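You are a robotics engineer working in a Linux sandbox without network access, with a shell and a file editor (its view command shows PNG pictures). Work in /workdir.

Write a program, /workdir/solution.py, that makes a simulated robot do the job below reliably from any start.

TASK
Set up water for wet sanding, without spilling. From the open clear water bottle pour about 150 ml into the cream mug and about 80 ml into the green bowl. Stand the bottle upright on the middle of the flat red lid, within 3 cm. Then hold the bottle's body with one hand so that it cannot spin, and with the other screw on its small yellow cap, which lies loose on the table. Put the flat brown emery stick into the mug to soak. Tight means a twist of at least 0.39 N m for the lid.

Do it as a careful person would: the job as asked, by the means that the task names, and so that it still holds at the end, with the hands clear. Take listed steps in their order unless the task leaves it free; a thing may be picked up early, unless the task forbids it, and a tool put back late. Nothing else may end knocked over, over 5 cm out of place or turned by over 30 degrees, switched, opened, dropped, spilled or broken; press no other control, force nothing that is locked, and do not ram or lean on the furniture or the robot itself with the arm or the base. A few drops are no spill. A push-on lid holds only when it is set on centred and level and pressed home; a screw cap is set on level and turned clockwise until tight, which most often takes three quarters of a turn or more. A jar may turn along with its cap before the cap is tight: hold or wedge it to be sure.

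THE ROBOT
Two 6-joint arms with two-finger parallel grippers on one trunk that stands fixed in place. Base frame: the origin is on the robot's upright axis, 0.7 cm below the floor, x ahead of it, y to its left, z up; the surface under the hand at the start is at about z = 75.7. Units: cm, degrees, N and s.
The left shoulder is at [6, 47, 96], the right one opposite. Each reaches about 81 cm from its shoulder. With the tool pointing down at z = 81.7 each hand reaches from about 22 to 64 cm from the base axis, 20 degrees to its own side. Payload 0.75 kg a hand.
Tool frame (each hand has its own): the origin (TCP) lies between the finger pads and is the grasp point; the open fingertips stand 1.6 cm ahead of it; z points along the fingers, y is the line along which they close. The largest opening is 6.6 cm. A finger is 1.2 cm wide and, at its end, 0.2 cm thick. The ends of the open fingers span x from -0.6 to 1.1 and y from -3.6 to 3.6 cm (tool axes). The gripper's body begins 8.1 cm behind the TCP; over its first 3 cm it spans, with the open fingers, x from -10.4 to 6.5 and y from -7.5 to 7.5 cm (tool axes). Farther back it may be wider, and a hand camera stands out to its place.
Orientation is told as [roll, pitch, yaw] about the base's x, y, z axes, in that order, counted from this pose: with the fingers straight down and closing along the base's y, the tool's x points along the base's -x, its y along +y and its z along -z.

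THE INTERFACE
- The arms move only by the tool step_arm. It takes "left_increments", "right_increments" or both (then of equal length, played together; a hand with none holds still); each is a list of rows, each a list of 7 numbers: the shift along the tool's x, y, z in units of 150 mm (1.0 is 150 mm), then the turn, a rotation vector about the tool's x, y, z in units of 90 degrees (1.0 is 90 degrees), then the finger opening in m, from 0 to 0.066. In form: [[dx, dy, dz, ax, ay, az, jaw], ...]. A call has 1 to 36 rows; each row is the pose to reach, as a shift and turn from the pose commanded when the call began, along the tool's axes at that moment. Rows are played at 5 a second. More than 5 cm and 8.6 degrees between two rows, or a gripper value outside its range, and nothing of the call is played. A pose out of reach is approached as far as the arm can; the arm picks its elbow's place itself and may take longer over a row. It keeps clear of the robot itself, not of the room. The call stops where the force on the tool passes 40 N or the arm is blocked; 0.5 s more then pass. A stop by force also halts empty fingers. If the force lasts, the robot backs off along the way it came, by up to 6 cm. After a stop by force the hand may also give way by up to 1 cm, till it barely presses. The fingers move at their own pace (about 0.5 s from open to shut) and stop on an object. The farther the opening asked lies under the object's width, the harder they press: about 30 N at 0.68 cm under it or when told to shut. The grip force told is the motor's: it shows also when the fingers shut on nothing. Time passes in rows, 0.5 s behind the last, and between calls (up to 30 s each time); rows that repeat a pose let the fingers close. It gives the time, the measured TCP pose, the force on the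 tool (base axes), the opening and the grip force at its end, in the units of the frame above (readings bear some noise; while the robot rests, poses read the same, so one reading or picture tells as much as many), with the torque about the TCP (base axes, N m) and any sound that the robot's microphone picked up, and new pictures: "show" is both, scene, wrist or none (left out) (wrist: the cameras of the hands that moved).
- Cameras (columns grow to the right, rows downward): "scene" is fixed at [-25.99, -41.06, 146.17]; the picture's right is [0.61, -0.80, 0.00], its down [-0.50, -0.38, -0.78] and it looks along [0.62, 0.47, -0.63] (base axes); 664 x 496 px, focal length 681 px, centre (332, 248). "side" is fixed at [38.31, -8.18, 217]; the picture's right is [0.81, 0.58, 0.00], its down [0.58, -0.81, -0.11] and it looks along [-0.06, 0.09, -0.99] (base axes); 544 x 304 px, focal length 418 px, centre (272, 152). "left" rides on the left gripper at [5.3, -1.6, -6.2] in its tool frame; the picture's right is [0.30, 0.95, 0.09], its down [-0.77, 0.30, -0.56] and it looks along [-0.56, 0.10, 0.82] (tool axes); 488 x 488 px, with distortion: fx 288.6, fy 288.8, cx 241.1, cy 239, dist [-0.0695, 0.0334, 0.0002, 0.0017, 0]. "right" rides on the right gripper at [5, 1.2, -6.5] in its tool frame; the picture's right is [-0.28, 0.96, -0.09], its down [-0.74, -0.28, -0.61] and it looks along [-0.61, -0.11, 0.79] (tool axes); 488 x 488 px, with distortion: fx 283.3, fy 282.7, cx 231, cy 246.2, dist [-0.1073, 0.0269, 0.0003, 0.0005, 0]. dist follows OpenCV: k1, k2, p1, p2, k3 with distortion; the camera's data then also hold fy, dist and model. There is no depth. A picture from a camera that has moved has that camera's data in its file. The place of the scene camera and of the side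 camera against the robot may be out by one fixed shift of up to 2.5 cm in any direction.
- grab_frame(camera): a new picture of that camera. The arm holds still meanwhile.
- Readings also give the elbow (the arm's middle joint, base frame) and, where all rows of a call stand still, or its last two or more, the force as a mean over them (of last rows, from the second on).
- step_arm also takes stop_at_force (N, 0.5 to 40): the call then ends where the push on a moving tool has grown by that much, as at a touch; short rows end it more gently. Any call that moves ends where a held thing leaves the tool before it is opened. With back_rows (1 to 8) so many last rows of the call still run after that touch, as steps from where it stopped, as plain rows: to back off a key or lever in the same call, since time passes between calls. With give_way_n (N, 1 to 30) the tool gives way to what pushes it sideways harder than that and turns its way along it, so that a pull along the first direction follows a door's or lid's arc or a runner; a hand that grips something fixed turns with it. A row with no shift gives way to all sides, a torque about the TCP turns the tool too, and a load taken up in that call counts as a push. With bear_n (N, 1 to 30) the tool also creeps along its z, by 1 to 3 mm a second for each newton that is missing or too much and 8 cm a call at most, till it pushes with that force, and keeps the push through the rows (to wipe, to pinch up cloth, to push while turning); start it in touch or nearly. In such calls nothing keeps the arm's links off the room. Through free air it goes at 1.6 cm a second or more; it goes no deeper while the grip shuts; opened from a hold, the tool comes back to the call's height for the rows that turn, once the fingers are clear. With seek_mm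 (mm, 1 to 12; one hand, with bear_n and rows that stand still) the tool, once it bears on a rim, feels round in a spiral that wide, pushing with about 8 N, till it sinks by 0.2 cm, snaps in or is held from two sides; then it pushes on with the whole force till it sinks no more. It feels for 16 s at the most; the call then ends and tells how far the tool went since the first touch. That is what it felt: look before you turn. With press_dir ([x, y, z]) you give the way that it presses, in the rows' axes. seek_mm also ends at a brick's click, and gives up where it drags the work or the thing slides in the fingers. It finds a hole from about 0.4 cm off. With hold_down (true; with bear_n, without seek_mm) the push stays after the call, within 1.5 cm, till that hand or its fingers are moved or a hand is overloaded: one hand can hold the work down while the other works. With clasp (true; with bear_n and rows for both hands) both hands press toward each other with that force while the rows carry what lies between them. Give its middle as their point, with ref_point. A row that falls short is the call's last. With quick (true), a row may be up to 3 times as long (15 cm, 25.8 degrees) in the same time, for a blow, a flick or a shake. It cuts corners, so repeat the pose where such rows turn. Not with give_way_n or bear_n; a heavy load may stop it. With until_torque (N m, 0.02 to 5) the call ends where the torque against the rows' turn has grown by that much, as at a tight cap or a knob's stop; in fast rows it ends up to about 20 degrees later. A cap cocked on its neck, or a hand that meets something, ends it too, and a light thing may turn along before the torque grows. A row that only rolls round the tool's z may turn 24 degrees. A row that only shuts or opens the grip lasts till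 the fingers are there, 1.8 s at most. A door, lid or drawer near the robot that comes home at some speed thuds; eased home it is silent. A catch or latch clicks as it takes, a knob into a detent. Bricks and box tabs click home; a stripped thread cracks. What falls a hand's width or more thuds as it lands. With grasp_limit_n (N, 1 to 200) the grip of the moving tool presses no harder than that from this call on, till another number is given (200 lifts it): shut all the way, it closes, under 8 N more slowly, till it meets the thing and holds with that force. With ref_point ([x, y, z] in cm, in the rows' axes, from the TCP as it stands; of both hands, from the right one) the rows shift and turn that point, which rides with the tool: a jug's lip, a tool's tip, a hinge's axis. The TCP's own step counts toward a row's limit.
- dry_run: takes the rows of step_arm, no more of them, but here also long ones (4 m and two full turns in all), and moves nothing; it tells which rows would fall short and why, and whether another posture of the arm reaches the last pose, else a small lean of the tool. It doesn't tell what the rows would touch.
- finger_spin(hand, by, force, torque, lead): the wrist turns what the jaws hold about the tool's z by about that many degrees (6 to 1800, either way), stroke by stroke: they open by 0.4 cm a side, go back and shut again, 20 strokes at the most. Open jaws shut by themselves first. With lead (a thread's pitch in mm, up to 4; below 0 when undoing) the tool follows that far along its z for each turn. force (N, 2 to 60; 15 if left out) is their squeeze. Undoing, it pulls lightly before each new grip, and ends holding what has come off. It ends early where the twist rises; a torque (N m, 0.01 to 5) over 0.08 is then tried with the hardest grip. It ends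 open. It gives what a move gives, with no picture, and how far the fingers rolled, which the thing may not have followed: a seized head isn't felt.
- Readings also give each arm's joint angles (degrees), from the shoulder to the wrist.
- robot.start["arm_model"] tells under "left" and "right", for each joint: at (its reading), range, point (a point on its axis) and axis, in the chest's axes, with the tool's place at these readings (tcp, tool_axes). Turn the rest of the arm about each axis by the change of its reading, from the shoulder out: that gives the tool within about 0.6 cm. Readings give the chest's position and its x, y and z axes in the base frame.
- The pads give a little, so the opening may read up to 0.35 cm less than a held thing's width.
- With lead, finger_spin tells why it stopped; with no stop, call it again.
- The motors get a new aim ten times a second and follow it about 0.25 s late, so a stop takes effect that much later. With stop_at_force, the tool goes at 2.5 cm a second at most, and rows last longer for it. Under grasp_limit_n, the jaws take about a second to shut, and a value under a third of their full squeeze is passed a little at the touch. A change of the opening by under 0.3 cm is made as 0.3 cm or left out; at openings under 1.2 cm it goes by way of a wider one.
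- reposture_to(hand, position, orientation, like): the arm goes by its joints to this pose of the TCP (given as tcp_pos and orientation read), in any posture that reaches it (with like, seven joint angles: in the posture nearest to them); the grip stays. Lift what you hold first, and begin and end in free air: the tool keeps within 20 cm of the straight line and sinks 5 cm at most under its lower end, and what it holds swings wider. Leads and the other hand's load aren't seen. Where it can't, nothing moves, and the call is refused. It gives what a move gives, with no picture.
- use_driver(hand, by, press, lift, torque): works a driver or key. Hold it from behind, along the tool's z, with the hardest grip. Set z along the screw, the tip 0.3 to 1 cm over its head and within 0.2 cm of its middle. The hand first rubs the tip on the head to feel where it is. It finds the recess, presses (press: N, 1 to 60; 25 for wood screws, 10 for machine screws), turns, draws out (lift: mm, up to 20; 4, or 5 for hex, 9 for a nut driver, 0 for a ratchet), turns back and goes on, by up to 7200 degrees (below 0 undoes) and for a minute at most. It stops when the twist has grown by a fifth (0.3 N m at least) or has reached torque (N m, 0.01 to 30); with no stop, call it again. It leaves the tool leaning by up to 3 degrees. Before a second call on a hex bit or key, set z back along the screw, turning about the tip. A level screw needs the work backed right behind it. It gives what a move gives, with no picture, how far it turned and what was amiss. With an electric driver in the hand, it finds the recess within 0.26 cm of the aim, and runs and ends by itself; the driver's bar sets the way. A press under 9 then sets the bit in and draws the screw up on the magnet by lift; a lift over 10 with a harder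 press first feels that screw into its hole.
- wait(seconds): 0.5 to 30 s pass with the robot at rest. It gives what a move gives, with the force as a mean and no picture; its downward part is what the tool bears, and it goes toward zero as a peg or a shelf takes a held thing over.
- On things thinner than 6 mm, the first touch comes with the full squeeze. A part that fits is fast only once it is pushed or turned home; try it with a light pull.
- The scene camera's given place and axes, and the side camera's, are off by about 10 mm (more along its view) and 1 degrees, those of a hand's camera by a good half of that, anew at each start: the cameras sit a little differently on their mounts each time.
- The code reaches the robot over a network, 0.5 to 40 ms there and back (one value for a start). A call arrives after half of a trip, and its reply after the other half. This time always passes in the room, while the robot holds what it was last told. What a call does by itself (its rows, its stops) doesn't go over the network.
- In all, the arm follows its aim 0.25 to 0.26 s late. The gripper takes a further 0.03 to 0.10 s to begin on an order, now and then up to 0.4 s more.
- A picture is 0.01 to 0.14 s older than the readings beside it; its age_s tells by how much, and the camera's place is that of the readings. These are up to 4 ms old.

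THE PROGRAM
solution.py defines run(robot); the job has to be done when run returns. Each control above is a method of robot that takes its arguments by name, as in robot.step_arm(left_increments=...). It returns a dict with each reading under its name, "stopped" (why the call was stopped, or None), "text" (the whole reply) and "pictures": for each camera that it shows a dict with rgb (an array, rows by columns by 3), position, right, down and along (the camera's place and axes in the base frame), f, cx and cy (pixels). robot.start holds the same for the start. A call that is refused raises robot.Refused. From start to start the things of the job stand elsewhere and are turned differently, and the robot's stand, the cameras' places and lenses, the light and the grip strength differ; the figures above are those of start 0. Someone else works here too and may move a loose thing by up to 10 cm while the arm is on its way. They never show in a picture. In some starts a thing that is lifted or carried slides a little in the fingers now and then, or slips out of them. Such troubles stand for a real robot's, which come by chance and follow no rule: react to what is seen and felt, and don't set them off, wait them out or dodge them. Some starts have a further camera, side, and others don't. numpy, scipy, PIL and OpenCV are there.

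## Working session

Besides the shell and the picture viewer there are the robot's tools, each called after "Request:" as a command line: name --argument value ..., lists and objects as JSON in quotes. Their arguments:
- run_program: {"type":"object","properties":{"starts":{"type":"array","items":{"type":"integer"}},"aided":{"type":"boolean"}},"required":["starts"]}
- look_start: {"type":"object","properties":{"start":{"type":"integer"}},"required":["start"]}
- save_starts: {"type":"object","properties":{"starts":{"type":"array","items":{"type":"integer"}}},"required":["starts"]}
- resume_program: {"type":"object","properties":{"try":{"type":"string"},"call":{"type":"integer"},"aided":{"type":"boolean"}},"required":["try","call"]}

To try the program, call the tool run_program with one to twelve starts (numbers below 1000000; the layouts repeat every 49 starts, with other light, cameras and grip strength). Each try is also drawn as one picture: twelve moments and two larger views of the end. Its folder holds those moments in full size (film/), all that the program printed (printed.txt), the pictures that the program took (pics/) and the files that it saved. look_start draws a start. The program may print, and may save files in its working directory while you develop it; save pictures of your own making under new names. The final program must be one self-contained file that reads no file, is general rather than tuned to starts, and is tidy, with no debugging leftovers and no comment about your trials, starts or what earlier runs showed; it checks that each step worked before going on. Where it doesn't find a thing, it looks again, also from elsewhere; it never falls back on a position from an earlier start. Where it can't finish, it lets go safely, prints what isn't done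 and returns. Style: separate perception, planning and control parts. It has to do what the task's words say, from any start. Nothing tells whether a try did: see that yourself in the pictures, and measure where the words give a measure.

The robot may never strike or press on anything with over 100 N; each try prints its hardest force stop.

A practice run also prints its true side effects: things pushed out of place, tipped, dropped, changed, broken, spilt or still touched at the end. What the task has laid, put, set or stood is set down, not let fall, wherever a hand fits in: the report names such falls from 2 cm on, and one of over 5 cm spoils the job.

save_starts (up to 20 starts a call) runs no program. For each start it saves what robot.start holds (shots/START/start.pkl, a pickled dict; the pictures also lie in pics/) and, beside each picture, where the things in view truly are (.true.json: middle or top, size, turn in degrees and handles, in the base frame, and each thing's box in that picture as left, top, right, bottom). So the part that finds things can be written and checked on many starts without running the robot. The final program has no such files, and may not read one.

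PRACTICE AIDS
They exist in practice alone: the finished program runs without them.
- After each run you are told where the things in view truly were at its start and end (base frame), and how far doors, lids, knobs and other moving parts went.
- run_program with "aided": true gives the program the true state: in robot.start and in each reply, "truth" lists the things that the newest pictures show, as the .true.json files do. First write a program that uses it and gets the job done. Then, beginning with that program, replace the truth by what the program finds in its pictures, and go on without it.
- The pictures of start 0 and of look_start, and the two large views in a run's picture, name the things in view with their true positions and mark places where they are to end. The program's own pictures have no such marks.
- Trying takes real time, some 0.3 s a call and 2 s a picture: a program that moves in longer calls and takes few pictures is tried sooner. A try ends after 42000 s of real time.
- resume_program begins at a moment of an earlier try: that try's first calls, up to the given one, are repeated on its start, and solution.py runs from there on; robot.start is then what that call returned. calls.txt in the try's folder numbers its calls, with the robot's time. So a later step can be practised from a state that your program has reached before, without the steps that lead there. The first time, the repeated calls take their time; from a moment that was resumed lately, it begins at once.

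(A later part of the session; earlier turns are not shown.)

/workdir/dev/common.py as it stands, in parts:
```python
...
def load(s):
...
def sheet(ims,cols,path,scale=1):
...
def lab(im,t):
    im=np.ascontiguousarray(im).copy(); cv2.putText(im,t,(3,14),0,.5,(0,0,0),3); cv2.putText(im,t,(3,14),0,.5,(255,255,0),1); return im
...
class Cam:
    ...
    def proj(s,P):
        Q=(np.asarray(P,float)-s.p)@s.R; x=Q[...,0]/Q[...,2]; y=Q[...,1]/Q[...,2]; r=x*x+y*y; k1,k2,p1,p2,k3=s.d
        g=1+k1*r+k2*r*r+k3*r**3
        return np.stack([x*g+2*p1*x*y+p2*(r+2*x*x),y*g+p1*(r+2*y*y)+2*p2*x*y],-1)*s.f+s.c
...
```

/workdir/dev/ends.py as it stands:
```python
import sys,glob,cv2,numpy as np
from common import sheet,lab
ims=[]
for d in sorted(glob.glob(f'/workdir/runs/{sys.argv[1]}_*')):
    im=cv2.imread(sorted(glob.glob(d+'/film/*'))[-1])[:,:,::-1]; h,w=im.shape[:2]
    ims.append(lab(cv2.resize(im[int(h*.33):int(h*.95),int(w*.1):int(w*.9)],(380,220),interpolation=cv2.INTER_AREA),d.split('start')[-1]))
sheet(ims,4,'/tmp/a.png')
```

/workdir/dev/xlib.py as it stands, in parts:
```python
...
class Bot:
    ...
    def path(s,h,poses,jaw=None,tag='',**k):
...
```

Request:
run_program --starts '[306,331,332,333,334,335,336,337,338,339,341,342]'

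```text
start 306: the program ran to its end; ended at 554 s after 459 calls; force stops 0; side effects: none; picture: runs/033_start306/film.png
truly, at the start (base frame, cm): water bottle middle [64.3, -58.0, 86.6], turned -139.0 degrees; mug middle [64.5, -48.1, 80.7], turned 136.0 degrees; bowl middle [57.7, -74.8, 78.2], turned -146.0 degrees; lid middle [48.3, -57.5, 77.8], turned 46.0 degrees; emery stick middle [44.1, -77.1, 76.4], turned 51.0 degrees; lid middle [56.8, -50.3, 76.6], turned 56.0 degrees
truly, at the end (base frame, cm): water bottle middle [48.6, -56.3, 89.1], turned 121.0 degrees; mug middle [64.5, -48.1, 80.7], turned 136.0 degrees; bowl middle [57.7, -74.8, 78.2], turned -146.0 degrees; lid middle [48.3, -57.4, 77.8], turned 46.0 degrees; emery stick middle [67.2, -50.1, 83.6], turned 144.0 degrees; lid middle [49.2, -57.0, 99.4], turned 81.0 degrees
truly, parts that move: cord lock button slides from 0 (shut) to 4 (open) mm: -0 at the start, -0 to -0 on the way, -0 at the end
Done: about 156 ml in the mug and 82 ml in the bowl.

start 331: the program ran to its end; ended at 530 s after 371 calls; force stops 0; side effects: none; picture: runs/033_start331/film.png
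truly, at the start (base frame, cm): water bottle middle [41.1, -5.1, 85.6], turned -92.0 degrees; mug middle [31.0, 17.1, 79.7], turned 9.0 degrees; bowl middle [43.8, -17.6, 77.2], turned 72.0 degrees; lid middle [26.1, -7.8, 76.8], turned 98.0 degrees; emery stick middle [32.8, -25.8, 75.4], turned 95.0 degrees; lid middle [25.8, 4.4, 75.6], turned 97.0 degrees; cord lock button middle [50.1, 8.2, 75.5], slid to -0.0 (shut 0.0, open 0.4); cord lock middle [51.0, 8.9, 75.5], turned 39.0 degrees; blocked cord lock middle [51.6, 12.3, 75.5], turned 148.0 degrees; cord lock button middle [50.1, 18.6, 75.5], slid to -0.0 (shut 0.0, open 0.4); cord lock button middle [51.4, 15.8, 75.5], slid to -0.0 (shut 0.0, open 0.4); blocked cord lock middle [50.8, 17.7, 75.5], turned -139.0 degrees; springless cord lock middle [48.3, 22.2, 75.5], turned 63.0 degrees; cord lock middle [52.3, 15.1, 75.5], turned -124.0 degrees; cord lock button middle [48.8, 23.2, 75.5], slid to -0.0 (shut 0.0, open 0.4); cord lock button middle [54.4, 11.4, 75.5], slid to -0.0 (shut 0.0, open 0.4)
truly, at the end (base frame, cm): water bottle middle [25.9, -7.6, 87.9], turned -17.0 degrees; mug middle [31.0, 17.1, 79.7], turned 9.0 degrees; bowl middle [43.8, -17.6, 77.2], turned 72.0 degrees; lid middle [26.1, -7.8, 76.8], turned 98.0 degrees; emery stick middle [30.0, 15.3, 82.6], turned 110.0 degrees; lid middle [25.9, -7.6, 98.3], turned -93.0 degrees
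truly, parts that move: cord lock button slides from 0 (shut) to 4 (open) mm: -0 at the start, -0 to -0 on the way, -0 at the end
Done: about 154 ml in the mug and 87 ml in the bowl.

start 332: the program ran to its end; ended at 692 s after 679 calls; force stops 0; side effects: none; picture: runs/033_start332/film.png
truly, at the start (base frame, cm): water bottle middle [50.1, 28.0, 86.5], turned -165.0 degrees; mug middle [53.3, 42.9, 80.6], turned -113.0 degrees; bowl middle [57.7, 13.0, 78.1], turned 171.0 degrees; lid middle [37.4, 23.3, 77.7], turned 87.0 degrees; emery stick middle [45.8, 2.5, 76.4], turned -3.0 degrees
truly, at the end (base frame, cm): water bottle middle [37.4, 21.4, 88.8], turned -145.0 degrees; mug middle [53.3, 42.9, 80.6], turned -113.0 degrees; bowl middle [57.7, 13.0, 78.1], turned 171.0 degrees; lid middle [37.2, 23.9, 77.7], turned 87.0 degrees; emery stick middle [54.4, 43.1, 83.5], turned 102.0 degrees; lid middle [37.4, 21.4, 99.2], turned 125.0 degrees
truly, parts that move: cord lock button slides from 0 (shut) to 4 (open) mm: -0 at the start, -0 to -0 on the way, -0 at the end
Done: about 153 ml in the mug and 76 ml in the bowl.

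start 333: the program ran to its end; ended at 526 s after 369 calls; force stops 0; side effects: none; picture: runs/033_start333/film.png
truly, at the start (base frame, cm): water bottle middle [40.8, 4.4, 85.7], turned 162.0 degrees; mug middle [35.4, 24.0, 79.8], turned -37.0 degrees; bowl middle [51.4, -10.2, 77.3], turned 94.0 degrees; lid middle [30.5, -3.0, 76.9], turned 91.0 degrees; emery stick middle [33.0, -21.5, 75.6], turned 62.0 degrees; lid middle [31.2, 9.0, 75.7], turned 67.0 degrees; springless cord lock middle [52.6, 27.5, 75.6], turned 65.0 degrees; cord lock button middle [54.5, 23.9, 75.6], slid to -0.0 (shut 0.0, open 0.4); blocked cord lock middle [55.3, 23.1, 75.6], turned -137.0 degrees; cord lock button middle [55.9, 21.2, 75.6], slid to -0.0 (shut 0.0, open 0.4); blocked cord lock middle [56.3, 17.7, 75.6], turned 151.0 degrees; cord lock middle [56.9, 20.6, 75.6], turned -122.0 degrees; cord lock button middle [55.0, 13.5, 75.6], slid to -0.0 (shut 0.0, open 0.4); cord lock middle [55.8, 14.3, 75.6], turned 41.0 degrees; cord lock button middle [58.6, 24.9, 75.6], slid to -0.0 (shut 0.0, open 0.4); cord lock middle [59.0, 26.0, 75.6], turned -22.0 degrees
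truly, at the end (base frame, cm): water bottle middle [30.6, -4.1, 88.0], turned -176.0 degrees; mug middle [35.4, 24.0, 79.8], turned -37.0 degrees; bowl middle [51.4, -10.2, 77.3], turned 94.0 degrees; lid middle [30.4, -3.0, 76.9], turned 91.0 degrees; emery stick middle [33.1, 23.7, 82.6], turned 56.0 degrees
truly, parts that move: cord lock button slides from 0 (shut) to 4 (open) mm: -0 at the start, -0 to -0 on the way, -0 at the end
Done: about 150 ml in the mug and 84 ml in the bowl.

start 334: the program ran to its end; ended at 581 s after 385 calls; force stops 0; side effects: none; picture: runs/033_start334/film.png
truly, at the start (base frame, cm): water bottle middle [39.3, 2.8, 86.1], turned -5.0 degrees; mug middle [35.6, 16.8, 80.2], turned -56.0 degrees; bowl middle [45.0, -23.0, 77.7], turned 95.0 degrees; lid middle [25.8, -9.2, 77.3], turned 81.0 degrees; emery stick middle [28.5, -26.3, 75.9], turned -129.0 degrees; lid middle [28.4, 2.1, 76.1], turned 59.0 degrees; cord lock button middle [51.0, 5.5, 76.0], slid to -0.0 (shut 0.0, open 0.4); cord lock middle [51.9, 6.2, 76.0], turned 38.0 degrees; blocked cord lock middle [52.6, 9.6, 76.0], turned 147.0 degrees; springless cord lock middle [49.6, 19.6, 76.0], turned 62.0 degrees; cord lock button middle [51.3, 15.9, 76.0], slid to -0.0 (shut 0.0, open 0.4); cord lock button middle [52.5, 13.1, 76.0], slid to -0.0 (shut 0.0, open 0.4); blocked cord lock middle [52.0, 15.1, 76.0], turned -141.0 degrees; cord lock middle [53.4, 12.5, 76.0], turned -126.0 degrees; cord lock button middle [55.4, 8.7, 76.0], slid to -0.0 (shut 0.0, open 0.4); cord lock middle [56.5, 8.6, 76.0], turned -91.0 degrees
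truly, at the end (base frame, cm): water bottle middle [25.5, -9.1, 88.4], turned 51.0 degrees; mug middle [35.6, 16.8, 80.2], turned -56.0 degrees; bowl middle [45.0, -23.0, 77.7], turned 95.0 degrees; lid middle [25.9, -9.3, 77.3], turned 81.0 degrees; emery stick middle [33.2, 17.3, 83.0], turned 34.0 degrees
truly, parts that move: cord lock button slides from 0 (shut) to 4 (open) mm: -0 at the start, -0 to -0 on the way, -0 at the end
Done: about 150 ml in the mug and 82 ml in the bowl.

start 335: the program ran to its end; ended at 642 s after 427 calls; force stops 0; side effects: none; picture: runs/033_start335/film.png
truly, at the start (base frame, cm): water bottle middle [42.8, 9.2, 86.0], turned 59.0 degrees; mug middle [39.3, 31.4, 80.1], turned -25.0 degrees; bowl middle [45.8, -10.0, 77.6], turned -122.0 degrees; lid middle [28.2, -2.7, 77.1], turned 89.0 degrees; emery stick middle [29.4, -19.7, 75.8], turned -125.0 degrees; lid middle [30.0, 10.3, 76.0], turned 107.0 degrees; springless cord lock middle [52.2, 27.2, 75.8], turned 62.0 degrees; cord lock button middle [53.8, 13.1, 75.8], slid to -0.0 (shut 0.0, open 0.4); blocked cord lock middle [54.7, 22.7, 75.8], turned -140.0 degrees; cord lock middle [54.7, 13.8, 75.8], turned 38.0 degrees; cord lock button middle [55.2, 20.7, 75.8], slid to -0.0 (shut 0.0, open 0.4); blocked cord lock middle [55.4, 17.2, 75.8], turned 147.0 degrees; cord lock middle [56.1, 20.1, 75.8], turned -125.0 degrees
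truly, at the end (base frame, cm): water bottle middle [28.2, -2.4, 88.3], turned 38.0 degrees; mug middle [39.2, 31.4, 80.1], turned -25.0 degrees; bowl middle [45.6, -9.1, 77.6], turned -119.0 degrees; lid middle [28.8, -3.2, 77.1], turned 90.0 degrees; emery stick middle [37.3, 33.7, 82.9], turned -78.0 degrees; lid middle [28.3, -2.4, 98.6], turned -113.0 degrees
truly, parts that move: cord lock button slides from 0 (shut) to 4 (open) mm: -0 at the start, -0 to -0 on the way, -0 at the end
Done: about 146 ml in the mug and 85 ml in the bowl.

start 336: the program ran to its end; ended at 570 s after 406 calls; force stops 0; side effects: none; picture: runs/033_start336/film.png
truly, at the start (base frame, cm): water bottle middle [45.9, 5.6, 84.7], turned 135.0 degrees; mug middle [28.5, 18.2, 78.8], turned -140.0 degrees; bowl middle [50.6, -13.5, 76.3], turned 105.0 degrees; lid middle [31.3, -4.7, 75.9], turned 84.0 degrees; emery stick middle [40.8, -16.9, 74.5], turned 104.0 degrees; lid middle [32.8, 6.5, 74.7], turned 120.0 degrees; springless cord lock middle [52.1, 26.3, 74.6], turned 67.0 degrees; cord lock button middle [54.1, 22.9, 74.6], slid to -0.0 (shut 0.0, open 0.4); cord lock button middle [54.9, 12.5, 74.6], slid to -0.0 (shut 0.0, open 0.4); blocked cord lock middle [54.9, 22.1, 74.6], turned -135.0 degrees; cord lock button middle [55.6, 20.2, 74.6], slid to -0.0 (shut 0.0, open 0.4); cord lock middle [55.7, 13.3, 74.6], turned 43.0 degrees; blocked cord lock middle [56.1, 16.7, 74.6], turned 152.0 degrees; cord lock middle [56.6, 19.6, 74.6], turned -120.0 degrees; cord lock button middle [58.9, 16.0, 74.6], slid to -0.0 (shut 0.0, open 0.4); cord lock button middle [58.2, 24.0, 74.6], slid to -0.0 (shut 0.0, open 0.4)
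truly, at the end (base frame, cm): water bottle middle [30.6, -4.7, 87.0], turned 165.0 degrees; mug middle [28.5, 18.2, 78.8], turned -140.0 degrees; bowl middle [50.6, -13.5, 76.3], turned 105.0 degrees; lid middle [31.2, -4.5, 75.9], turned 84.0 degrees; emery stick middle [28.8, 18.0, 81.6], turned 51.0 degrees; lid middle [30.6, -4.7, 97.3], turned -102.0 degrees
truly, parts that move: cord lock button slides from 0 (shut) to 4 (open) mm: -0 at the start, -0 to -0 on the way, -0 at the end
Done: about 154 ml in the mug and 82 ml in the bowl.

start 337: the program ran to its end; ended at 558 s after 395 calls; force stops 0; side effects: none; picture: runs/033_start337/film.png
truly, at the start (base frame, cm): water bottle middle [41.2, -4.8, 85.5], turned 166.0 degrees; mug middle [45.9, 21.8, 79.6], turned 105.0 degrees; bowl middle [48.5, -19.7, 77.1], turned 175.0 degrees; lid middle [29.7, -8.0, 76.7], turned 88.0 degrees; emery stick middle [31.4, -29.0, 75.3], turned 11.0 degrees; lid middle [31.3, 3.2, 75.5], turned 66.0 degrees; cord lock button middle [55.0, 7.2, 75.4], slid to -0.0 (shut 0.0, open 0.4); cord lock middle [55.9, 7.9, 75.4], turned 38.0 degrees; bowl middle [64.0, -14.7, 77.1], turned 88.0 degrees
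truly, at the end (base frame, cm): water bottle middle [29.8, -7.6, 87.8], turned -150.0 degrees; mug middle [45.9, 21.8, 79.6], turned 105.0 degrees; bowl middle [48.5, -19.7, 77.1], turned 175.0 degrees; lid middle [30.5, -7.9, 76.7], turned 88.0 degrees; emery stick middle [47.6, 21.0, 82.4], turned -140.0 degrees; lid middle [29.9, -7.6, 98.2], turned 175.0 degrees
truly, parts that move: cord lock button slides from 0 (shut) to 4 (open) mm: -0 at the start, -0 to -0 on the way, -0 at the end
Done: about 142 ml in the mug and 79 ml in the bowl.

start 338: the program ran to its end; ended at 531 s after 360 calls; force stops 0; side effects: none; picture: runs/033_start338/film.png
truly, at the start (base frame, cm): water bottle middle [39.1, 7.7, 85.9], turned -13.0 degrees; mug middle [38.8, 20.6, 80.0], turned -73.0 degrees; bowl middle [47.1, -15.8, 77.5], turned 106.0 degrees; lid middle [30.6, -8.4, 77.0], turned 93.0 degrees; emery stick middle [32.2, -23.5, 75.7], turned 46.0 degrees; lid middle [31.3, 4.2, 75.9], turned 103.0 degrees; springless cord lock middle [51.4, 23.8, 75.7], turned 67.0 degrees; cord lock button middle [53.4, 20.3, 75.7], slid to -0.0 (shut 0.0, open 0.4); blocked cord lock middle [54.2, 19.5, 75.7], turned -135.0 degrees; cord lock button middle [54.9, 17.6, 75.7], slid to -0.0 (shut 0.0, open 0.4); cord lock button middle [54.2, 9.9, 75.7], slid to -0.0 (shut 0.0, open 0.4); blocked cord lock middle [55.4, 14.1, 75.7], turned 152.0 degrees; cord lock middle [55.0, 10.7, 75.7], turned 43.0 degrees; cord lock middle [55.9, 17.1, 75.7], turned -120.0 degrees; cord lock button middle [57.5, 21.4, 75.7], slid to -0.0 (shut 0.0, open 0.4); cord lock middle [57.9, 22.5, 75.7], turned -20.0 degrees
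truly, at the end (base frame, cm): water bottle middle [31.2, -8.2, 88.1], turned -41.0 degrees; mug middle [38.8, 20.6, 80.0], turned -73.0 degrees; bowl middle [47.1, -15.8, 77.5], turned 106.0 degrees; lid middle [31.0, -8.3, 77.0], turned 93.0 degrees; emery stick middle [37.2, 21.1, 82.8], turned 46.0 degrees; lid middle [31.2, -8.2, 98.5], turned -96.0 degrees
truly, parts that move: cord lock button slides from 0 (shut) to 4 (open) mm: -0 at the start, -0 to -0 on the way, -0 at the end
Done: about 149 ml in the mug and 85 ml in the bowl.

start 339: the program ran to its end; ended at 560 s after 382 calls; force stops 0; side effects: none; picture: runs/033_start339/film.png
truly, at the start (base frame, cm): water bottle middle [40.3, 13.9, 84.8], turned 126.0 degrees; mug middle [25.9, 19.5, 78.9], turned 22.0 degrees; bowl middle [49.4, -14.5, 76.4], turned 18.0 degrees; lid middle [27.8, -4.6, 76.0], turned 96.0 degrees; emery stick middle [31.6, -16.4, 74.7], turned -165.0 degrees; springless cord lock middle [47.2, 27.7, 74.7], turned 70.0 degrees; cord lock button middle [47.5, 28.8, 74.7], slid to -0.0 (shut 0.0, open 0.4); cord lock button middle [49.3, 24.4, 74.7], slid to -0.0 (shut 0.0, open 0.4); lid middle [27.2, 7.2, 74.8], turned 132.0 degrees; blocked cord lock middle [50.2, 23.6, 74.7], turned -132.0 degrees; cord lock button middle [51.0, 21.8, 74.7], slid to -0.0 (shut 0.0, open 0.4); cord lock middle [52.0, 21.3, 74.7], turned -117.0 degrees; blocked cord lock middle [51.7, 18.3, 74.7], turned 156.0 degrees; cord lock button middle [52.1, 19.3, 74.7], slid to -0.0 (shut 0.0, open 0.4); cord lock button middle [50.7, 14.0, 74.7], slid to -0.0 (shut 0.0, open 0.4); cord lock middle [51.5, 14.9, 74.7], turned 46.0 degrees
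truly, at the end (base frame, cm): water bottle middle [27.6, -4.4, 87.1], turned 165.0 degrees; mug middle [25.9, 19.5, 78.9], turned 22.0 degrees; bowl middle [49.4, -14.5, 76.4], turned 18.0 degrees; lid middle [27.8, -4.6, 76.0], turned 96.0 degrees; emery stick middle [24.8, 20.3, 81.8], turned -114.0 degrees; lid middle [27.6, -4.4, 97.5], turned -174.0 degrees
truly, parts that move: cord lock button slides from 0 (shut) to 4 (open) mm: -0 at the start, -0 to -0 on the way, -0 at the end
Done: about 154 ml in the mug and 80 ml in the bowl.

start 341: the program ran to its end; ended at 616 s after 414 calls; force stops 0; side effects: none; picture: runs/033_start341/film.png
truly, at the start (base frame, cm): water bottle middle [40.4, 4.5, 85.1], turned -6.0 degrees; mug middle [41.1, 26.5, 79.2], turned -110.0 degrees; bowl middle [45.5, -8.4, 76.7], turned -63.0 degrees; lid middle [29.4, -4.8, 76.3], turned 93.0 degrees; emery stick middle [35.4, -24.9, 74.9], turned -163.0 degrees; lid middle [30.0, 7.5, 75.1], turned 116.0 degrees; springless cord lock middle [52.1, 25.6, 75.0], turned 64.0 degrees; cord lock button middle [54.1, 11.6, 75.0], slid to -0.0 (shut 0.0, open 0.4); cord lock button middle [53.9, 22.0, 75.0], slid to -0.0 (shut 0.0, open 0.4); blocked cord lock middle [54.6, 21.2, 75.0], turned -138.0 degrees; cord lock middle [55.0, 12.4, 75.0], turned 40.0 degrees; cord lock button middle [55.2, 19.3, 75.0], slid to -0.0 (shut 0.0, open 0.4); blocked cord lock middle [55.5, 15.8, 75.0], turned 149.0 degrees; cord lock button middle [56.1, 16.7, 75.0], slid to -0.0 (shut 0.0, open 0.4); cord lock middle [56.2, 18.7, 75.0], turned -123.0 degrees; cord lock button middle [58.3, 15.0, 75.0], slid to -0.0 (shut 0.0, open 0.4)
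truly, at the end (base frame, cm): water bottle middle [29.7, -4.5, 87.4], turned 69.0 degrees; mug middle [41.1, 26.5, 79.2], turned -110.0 degrees; bowl middle [45.5, -8.4, 76.7], turned -63.0 degrees; lid middle [29.3, -4.9, 76.3], turned 93.0 degrees; emery stick middle [43.2, 28.6, 82.1], turned -158.0 degrees; lid middle [29.7, -4.5, 97.7], turned -139.0 degrees
truly, parts that move: cord lock button slides from 0 (shut) to 4 (open) mm: -0 at the start, -0 to -0 on the way, -0 at the end
Done: about 150 ml in the mug and 85 ml in the bowl.

start 342: the program ran to its end; ended at 535 s after 386 calls; force stops 0; side effects: none; picture: runs/033_start342/film.png
truly, at the start (base frame, cm): water bottle middle [43.8, -3.2, 86.0], turned 120.0 degrees; mug middle [43.5, 15.9, 80.1], turned -8.0 degrees; bowl middle [46.3, -17.5, 77.6], turned 96.0 degrees; lid middle [29.6, -8.6, 77.1], turned 92.0 degrees; emery stick middle [31.9, -24.8, 75.8], turned -148.0 degrees; lid middle [30.0, 3.4, 76.0], turned 85.0 degrees; springless cord lock middle [51.7, 21.9, 75.8], turned 65.0 degrees; cord lock button middle [53.9, 7.9, 75.8], slid to -0.0 (shut 0.0, open 0.4); cord lock middle [54.7, 8.7, 75.8], turned 41.0 degrees; blocked cord lock middle [54.3, 17.5, 75.8], turned -137.0 degrees; blocked cord lock middle [55.3, 12.1, 75.8], turned 150.0 degrees; cord lock button middle [54.9, 15.6, 75.8], slid to -0.0 (shut 0.0, open 0.4); cord lock middle [55.9, 15.0, 75.8], turned -122.0 degrees; cord lock button middle [58.1, 11.3, 75.8], slid to -0.0 (shut 0.0, open 0.4); cord lock button middle [57.6, 19.3, 75.8], slid to -0.0 (shut 0.0, open 0.4); cord lock middle [59.2, 11.3, 75.8], turned -88.0 degrees
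truly, at the end (base frame, cm): water bottle middle [29.3, -8.5, 88.2], turned 123.0 degrees; mug middle [43.5, 15.9, 80.1], turned -8.0 degrees; bowl middle [46.3, -17.5, 77.6], turned 96.0 degrees; lid middle [29.4, -8.2, 77.1], turned 92.0 degrees; emery stick middle [40.6, 15.0, 82.9], turned 37.0 degrees
truly, parts that move: cord lock button slides from 0 (shut) to 4 (open) mm: -0 at the start, -0 to -0 on the way, -0 at the end
Done: about 156 ml in the mug and 84 ml in the bowl.
```

```bash
cd /workdir/dev; python3 ends.py 033; for s in 306 332; do echo == $s; python3 - $s <<'E'
import sys,itertools
L=[l.split() for l in open(f'/workdir/runs/033_start{sys.argv[1]}/calls.txt')]
import glob,os
pics=sorted(os.path.basename(p) for p in glob.glob(f'/workdir/runs/033_start{sys.argv[1]}/pics/*.png'))
print(len(pics),pics[:5],pics[-5:])
print(' '.join(f"{l[0]}:{l[1]}{l[3][0]}" for l in L[::6]))
E
done
```

```text
== 306
222 ['000_left.png', '000_right.png', '000_scene.png', '000_side.png', '004_left.png'] ['482_right.png', '483_scene.png', '484_side.png', '491_right.png', '493_right.png']
1:4.3s 7:17.4g 13:37.0s 19:58.2s 25:73.1s 31:77.3s 37:94.1s 43:108.4g 49:116.4s 55:125.1g 61:125.7g 67:135.2s 73:140.6s 79:143.4s 85:146.2s 91:149.1s 97:151.9s 103:154.7s 109:157.5s 115:160.3s 121:163.2s 127:166.0s 133:168.8s 139:173.7g 145:186.7g 151:186.9g 157:192.1s 163:197.4s 169:200.2s 175:203.0s 181:205.8s 187:208.6s 193:211.4s 199:214.3s 205:217.1s 211:219.9s 217:222.7s 223:225.6s 229:228.8s 235:231.6s 241:234.4s 247:240.2g 253:249.2g 259:249.8g 265:259.7s 271:273.8s 277:275.4g 283:284.7s 289:290.6g 295:291.3g 301:304.9s 307:317.1g 313:321.6g 319:329.6s 325:339.4g 331:339.8g 337:340.0g 343:354.3s 349:359.1g 355:369.5g 361:378.9s 367:396.3s 373:404.1g 379:414.4s 385:424.4s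 391:435.7s 397:443.2s 403:453.2s 409:467.5g 415:468.2g 421:480.8s 427:494.3s 433:505.5s 439:510.0s 445:524.2s 451:534.1s 457:548.9s
== 332
324 ['000_left.png', '000_right.png', '000_scene.png', '000_side.png', '004_left.png'] ['705_right.png', '706_scene.png', '707_side.png', '715_left.png', '717_left.png']
1:4.4s 7:22.2s 13:39.9g 19:61.0s 25:74.5g 31:91.2g 37:101.2s 43:113.5g 49:125.5s 55:129.7g 61:132.6g 67:138.5g 73:142.6g 79:145.4g 85:148.3g 91:151.2g 97:154.1g 103:160.0g 109:164.5g 115:167.4g 121:170.3g 127:176.2g 133:180.5g 139:187.3w 145:193.2g 151:203.8s 157:209.5s 163:212.3s 169:215.2s 175:218.1s 181:221.0s 187:223.9s 193:226.8s 199:229.7s 205:235.6g 211:240.1s 217:243.1s 223:245.9s 229:248.8s 235:251.8s 241:254.6s 247:260.5g 253:265.0s 259:267.9s 265:270.8s 271:273.7s 277:276.6s 283:279.5s 289:282.4s 295:285.3s 301:289.6s 307:295.7s 313:298.6s 319:302.8s 325:311.2g 331:317.8g 337:326.9g 343:329.8g 349:332.7g 355:335.6g 361:338.4g 367:341.4g 373:344.2g 379:347.1g 385:350.0g 391:352.9g 397:355.8g 403:358.7g 409:361.6g 415:364.5g 421:367.4g 427:370.3g 433:373.2g 439:376.1g 445:379.0g 451:381.9g 457:384.8g 463:395.4s 469:407.5g 475:414.5s 481:417.4g 487:420.3g 493:423.2g 499:426.1g 505:429.0g 511:431.9g 517:434.8g 523:437.7g 529:440.6g 535:450.2s 541:460.6g 547:472.7s 553:479.7g 559:491.5g 565:501.6s 571:514.9s 577:522.4g 583:529.0s 589:537.1s 595:545.2g 601:554.7s 607:561.2s 613:570.4s 619:580.0s 625:589.9s 631:598.0s 637:608.2s 643:617.9g 649:631.6g 655:639.7s 661:653.0g 667:661.3g 673:676.5s 679:692.5s
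```

View /tmp/a.png

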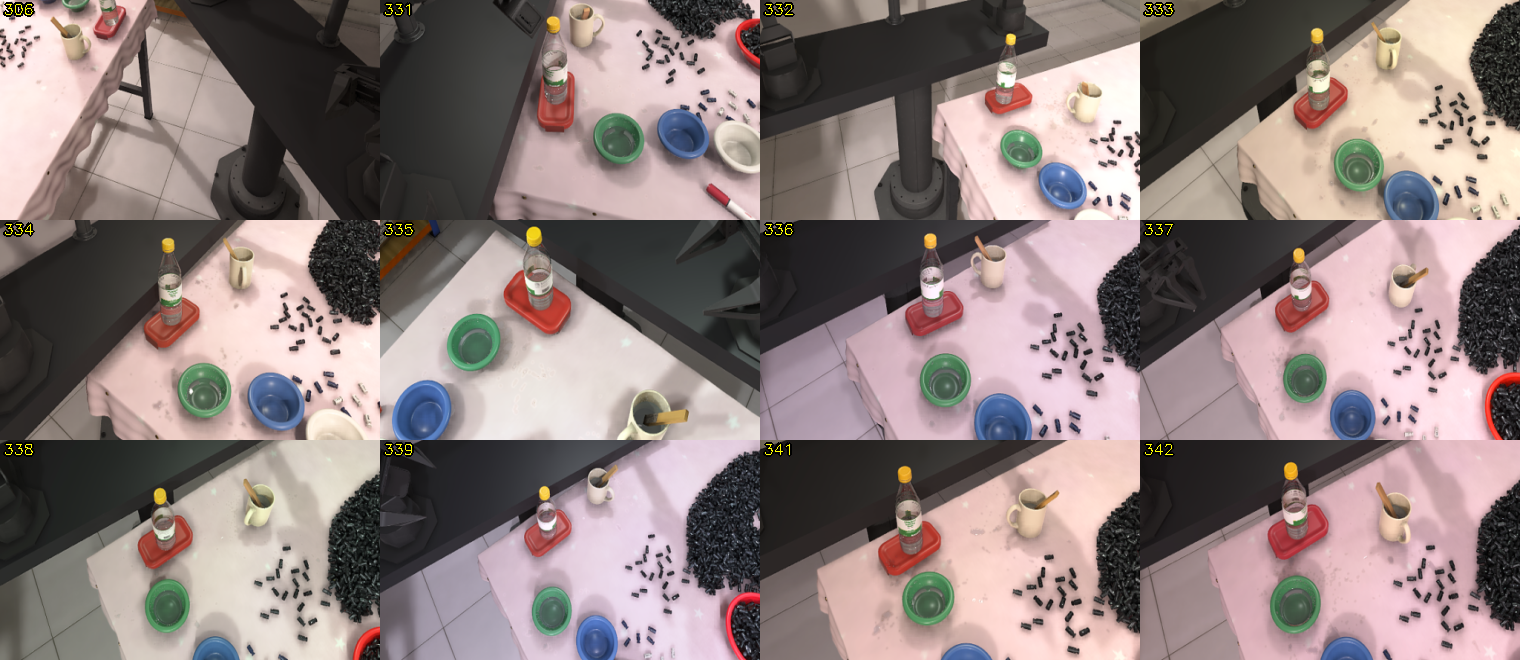

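View /workdir/runs/033_start306/film.png

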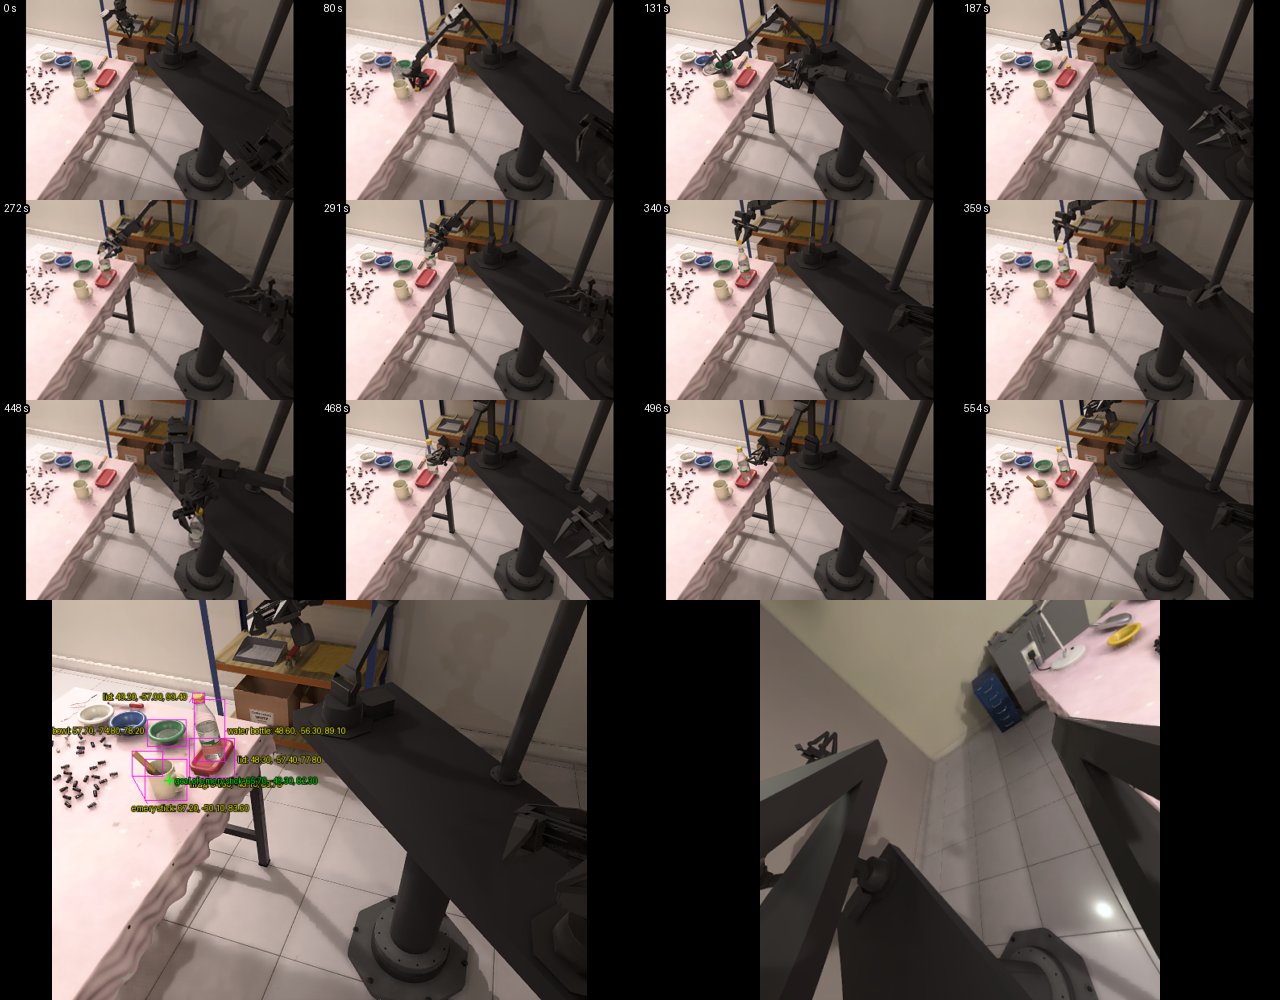

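View /workdir/runs/033_start332/film.png

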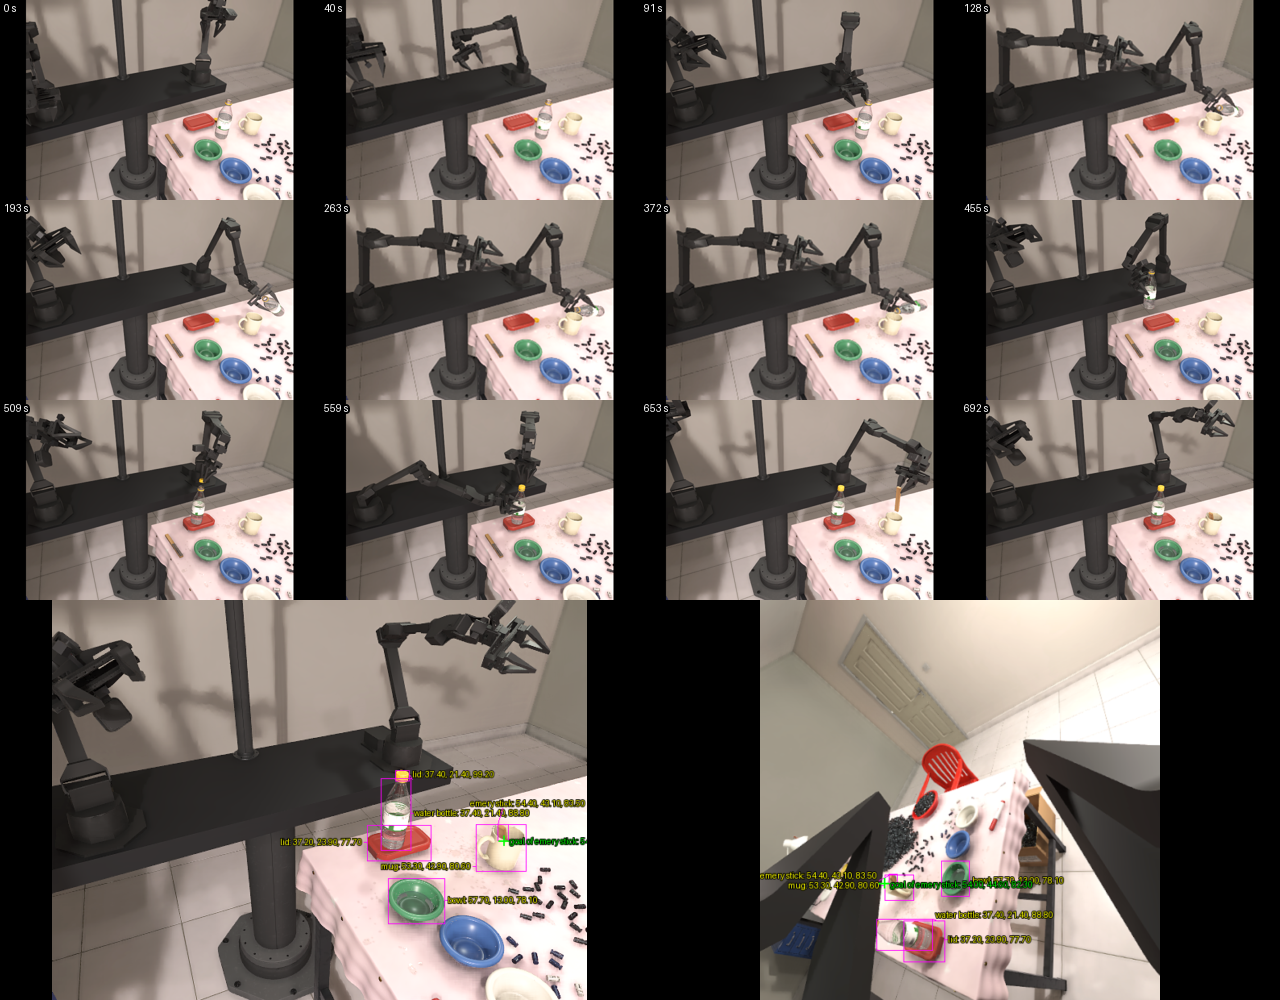

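```bash
cd /workdir/dev; cat common.py | head -60; ls ../runs/033_start332/pics/*.png | xargs -n1 basename | sed 's/.png//; s/_left/L/; s/_right/R/; s/_scene/S/; s/_side/D/' | tr '\n' ' '; echo; cat ../runs/033_start332/pics/004_left.json; grep wait ../runs/033_start332/calls.txt
```

```text
import pickle, json, glob, numpy as np, cv2
def load(s):
    st=pickle.load(open(f'/workdir/shots/{s}/start.pkl','rb'))
    tr={}
    other={}
    for f in glob.glob(f'/workdir/shots/{s}/pics/*.true.json'):
        for t in json.load(open(f))['things']:
            n=t['name']
            if n=='lid': n='cap' if t['size'][0]<6 else 'lid'
            n={'water bottle':'bottle','emery stick':'stick'}.get(n,n)
            if n=='bowl' and n in tr and tr[n]['centre'][0]<t['centre'][0]-3: continue
            if n in('cap','lid','bottle','stick','mug','bowl'): tr[n]=t
            else: other[(n,tuple(t['centre']))]=t
    return st,tr,list(other.values())
def sheet(ims,cols,path,scale=1):
    h=max(i.shape[0] for i in ims); w=max(i.shape[1] for i in ims)
    rows=(len(ims)+cols-1)//cols
    S=np.zeros((rows*h,cols*w,3),np.uint8)
    for k,i in enumerate(ims):
        if i.ndim==2: i=np.dstack([i]*3)
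        S[k//cols*h:k//cols*h+i.shape[0],k%cols*w:k%cols*w+i.shape[1]]=i
    if scale!=1: S=cv2.resize(S,None,fx=scale,fy=scale,interpolation=cv2.INTER_AREA if scale<1 else cv2.INTER_CUBIC)
    cv2.imwrite(path,S[:,:,::-1])
def runlog(n):
    d=sorted(glob.glob(f'/workdir/runs/{int(n):03d}_*'))[0]
    return pickle.load(open(d+'/log.pkl','rb'))
def pics(L,cams=None,tags=None):
    out=[]
    for i,(n,k,o) in enumerate(L):
        for c,p in (o.get('pictures') or {}).items():
            if (cams is None or c in cams) and (tags is None or k.get('tag') in tags or i in tags): out.append((i,k.get('tag'),c,p))
    return out
def lab(im,t):
    im=np.ascontiguousarray(im).copy(); cv2.putText(im,t,(3,14),0,.5,(0,0,0),3); cv2.putText(im,t,(3,14),0,.5,(255,255,0),1); return im
def truth(o):
    T={}
    for t in o.get('truth') or []:
        n=t['name']
        if n=='lid': n='cap' if t['size'][0]<6 else 'lid'
        T[{'water bottle':'bottle','emery stick':'stick'}.get(n,n)]=t
    return T
from scipy.spatial.transform import Rotation as Rot
from scipy.optimize import least_squares
np.set_printoptions(suppress=True,precision=2,linewidth=200)
class Cam:
    def __init__(s,p):
        s.p=np.array(p['position'],float); s.R=Rot.from_matrix(np.array([p['right'],p['down'],p['along']]).T).as_matrix()
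        s.f=np.array([p['f'],p.get('fy',p['f'])]); s.c=np.array([p['cx'],p['cy']]); s.d=np.array(p.get('dist',np.zeros(5)),float); s.rgb=p['rgb']
    def moved(s,x):
        import copy; c=copy.copy(s); c.p=s.p+x[:3]; c.R=Rot.from_rotvec(x[3:6],degrees=True).as_matrix()@s.R; return c
    def proj(s,P):
        Q=(np.asarray(P,float)-s.p)@s.R; x=Q[...,0]/Q[...,2]; y=Q[...,1]/Q[...,2]; r=x*x+y*y; k1,k2,p1,p2,k3=s.d
        g=1+k1*r+k2*r*r+k3*r**3
        return np.stack([x*g+2*p1*x*y+p2*(r+2*x*x),y*g+p1*(r+2*y*y)+2*p2*x*y],-1)*s.f+s.c
    def ray(s,uv):
        K=np.array([[s.f[0],0,s.c[0]],[0,s.f[1],s.c[1]],[0,0,1]])
        n=cv2.undistortPoints(np.asarray(uv,float).reshape(-1,1,2),K,s.d).reshape(-1,2)
        d=np.c_[n,np.ones(len(n))]@s.R.T; return d/np.linalg.norm(d,axis=1)[:,None]
def corners(t):
    c=np.array(t['centre']); c[2]=np.mean(t['foot_top_z']); S=np.array([[a,b,d] for a in(-1,1) for b in(-1,1) for d in (-1,1)])*np.array(t['size'])/2
000L 000R 000S 000D 004L 007L 011L 014L 019L 024R 026R 030R 033R 036R 038S 039D 042L 043S 044D 046L 055L 056S 057D 060R 061S 062D 065R 069R 071R 073R 075R 077R 079R 083R 084R 085R 088R 090R 093R 095R 097R 099R 101R 103R 105R 107R 110R 112R 114R 116R 118R 122R 123R 124R 127R 129R 131R 133R 135R 138R 140R 142R 144R 147R 148R 149R 153R 155R 157R 159R 162R 163R 164R 167L 168S 169D 171R 172S 173D 176R 179R 181R 184R 186R 188R 190R 192R 194R 196R 198R 200R 202R 204R 206R 209R 211R 213R 215R 217R 219R 221R 223R 225R 227R 231R 232R 233R 236R 238R 240R 242R 244R 246R 248R 250R 252R 254R 257R 259R 261R 263R 265R 267R 269R 271R 274R 275R 276R 280R 282R 284R 286R 288R 290R 292R 294R 296R 298R 300R 302R 304R 306R 309R 311R 313R 315R 317R 319R 321R 323R 325R 327R 329R 332R 333R 334R 338R 340R 342R 344R 346R 348R 351R 352R 353R 356L 357S 358D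 360R 361S 362D 365R 368R 370R 372R 374R 376R 378R 380R 382R 385R 387R 389R 391R 393R 395R 397R 399R 401R 403R 405R 407R 409R 411R 413R 415R 417R 419R 421R 424R 426R 428R 430R 432R 434R 436R 438R 440R 442R 444R 446R 448R 450R 452R 454R 456R 458R 460R 462R 465R 467R 469R 471R 473R 475R 477R 479R 481R 483R 485R 487R 489R 491R 494R 495R 496R 500L 501S 502D 504R 505S 506D 509R 512R 514R 516R 518R 520R 522R 524R 526R 528R 530R 532R 534R 536R 538R 541R 543R 545R 547R 549R 551R 553R 555R 557R 559R 561R 563R 565R 568R 569R 570R 574L 575S 576D 578R 579S 580D 588L 589S 590D 594L 595S 596D 598L 605L 606S 607D 610L 611R 614L 615R 618L 619R 622L 623R 628L 629R 632R 633S 634D 636R 642L 643S 644D 646L 681R 682S 683D 687L 688S 689D 691L 699L 700S 701D 702S 703D 705R 706S 707D 715L 717L 
{"position": [32.55, 21.9, 111.5], "right": [-0.6949, 0.7163, -0.0637], "down": [0.3967, 0.4558, 0.7968], "along": [0.5997, 0.5284, -0.6009], "f": 268.0, "cx": 229.8, "cy": 239.3, "fy": 268.7, "dist": [-0.1003, 0.0331, 0.0002, -0.0005, 0], "model": "radial", "age_s": 0.039}65 138.4 s wait
101 159.9 s wait
125 176.2 s wait
139 187.3 s wait
204 235.6 s wait
246 260.5 s wait
302 292.1 s wait
320 305.4 s wait
459 389.6 s wait
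531 445.5 s wait
```

```bash
cd /workdir/dev; cat > v1.py <<'E'
from common import *
import sys,os
def pic(run,name):
    f=glob.glob(f'/workdir/runs/{run}/pics/{name}*.png')[0]
    d=json.load(open(f[:-4]+'.json')); d['rgb']=cv2.imread(f)[:,:,::-1].copy(); return d
def crop(d,c,r,size=200):
    C=Cam(d); u=C.proj(np.array(c)); s=C.f[0]/np.linalg.norm(C.p-c)*r
    M=np.array([[size/2/s,0,size/2-u[0]*size/2/s],[0,size/2/s,size/2-u[1]*size/2/s]])
    return cv2.warpAffine(d['rgb'],M,(size,size),flags=cv2.INTER_CUBIC)
if __name__=='__main__':
    run=sys.argv[1]; c=eval(sys.argv[2]); r=float(sys.argv[3]); ims=[]
    for n in sys.argv[4:]:
        d=pic(run,n); e=np.array(d['position'])-c
        print(n,round(np.linalg.norm(e)),round(np.degrees(np.arcsin(e[2]/np.linalg.norm(e)))),end=' | ')
        ims.append(lab(crop(d,c,r,210),n))
    sheet(ims,6,'/tmp/a.png')
E
python3 v1.py 033_start332 '[53.3,42.9,84]' 10 060 069 075 079 083 101 118 122 147 162 167 176 227 231 274 351 356 365 460 485 491 494 715 717
```

```text
060 35 34 | 069 62 41 | 075 62 41 | 079 62 41 | 083 62 41 | 101 62 41 | 118 62 41 | 122 62 41 | 147 62 41 | 162 62 41 | 167 16 14 | 176 62 41 | 227 62 41 | 231 62 41 | 274 62 41 | 351 62 41 | 356 16 14 | 365 62 41 | 460 62 41 | 485 62 41 | 491 62 41 | 494 62 41 | 715 22 31 | 717 21 38 | 
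```

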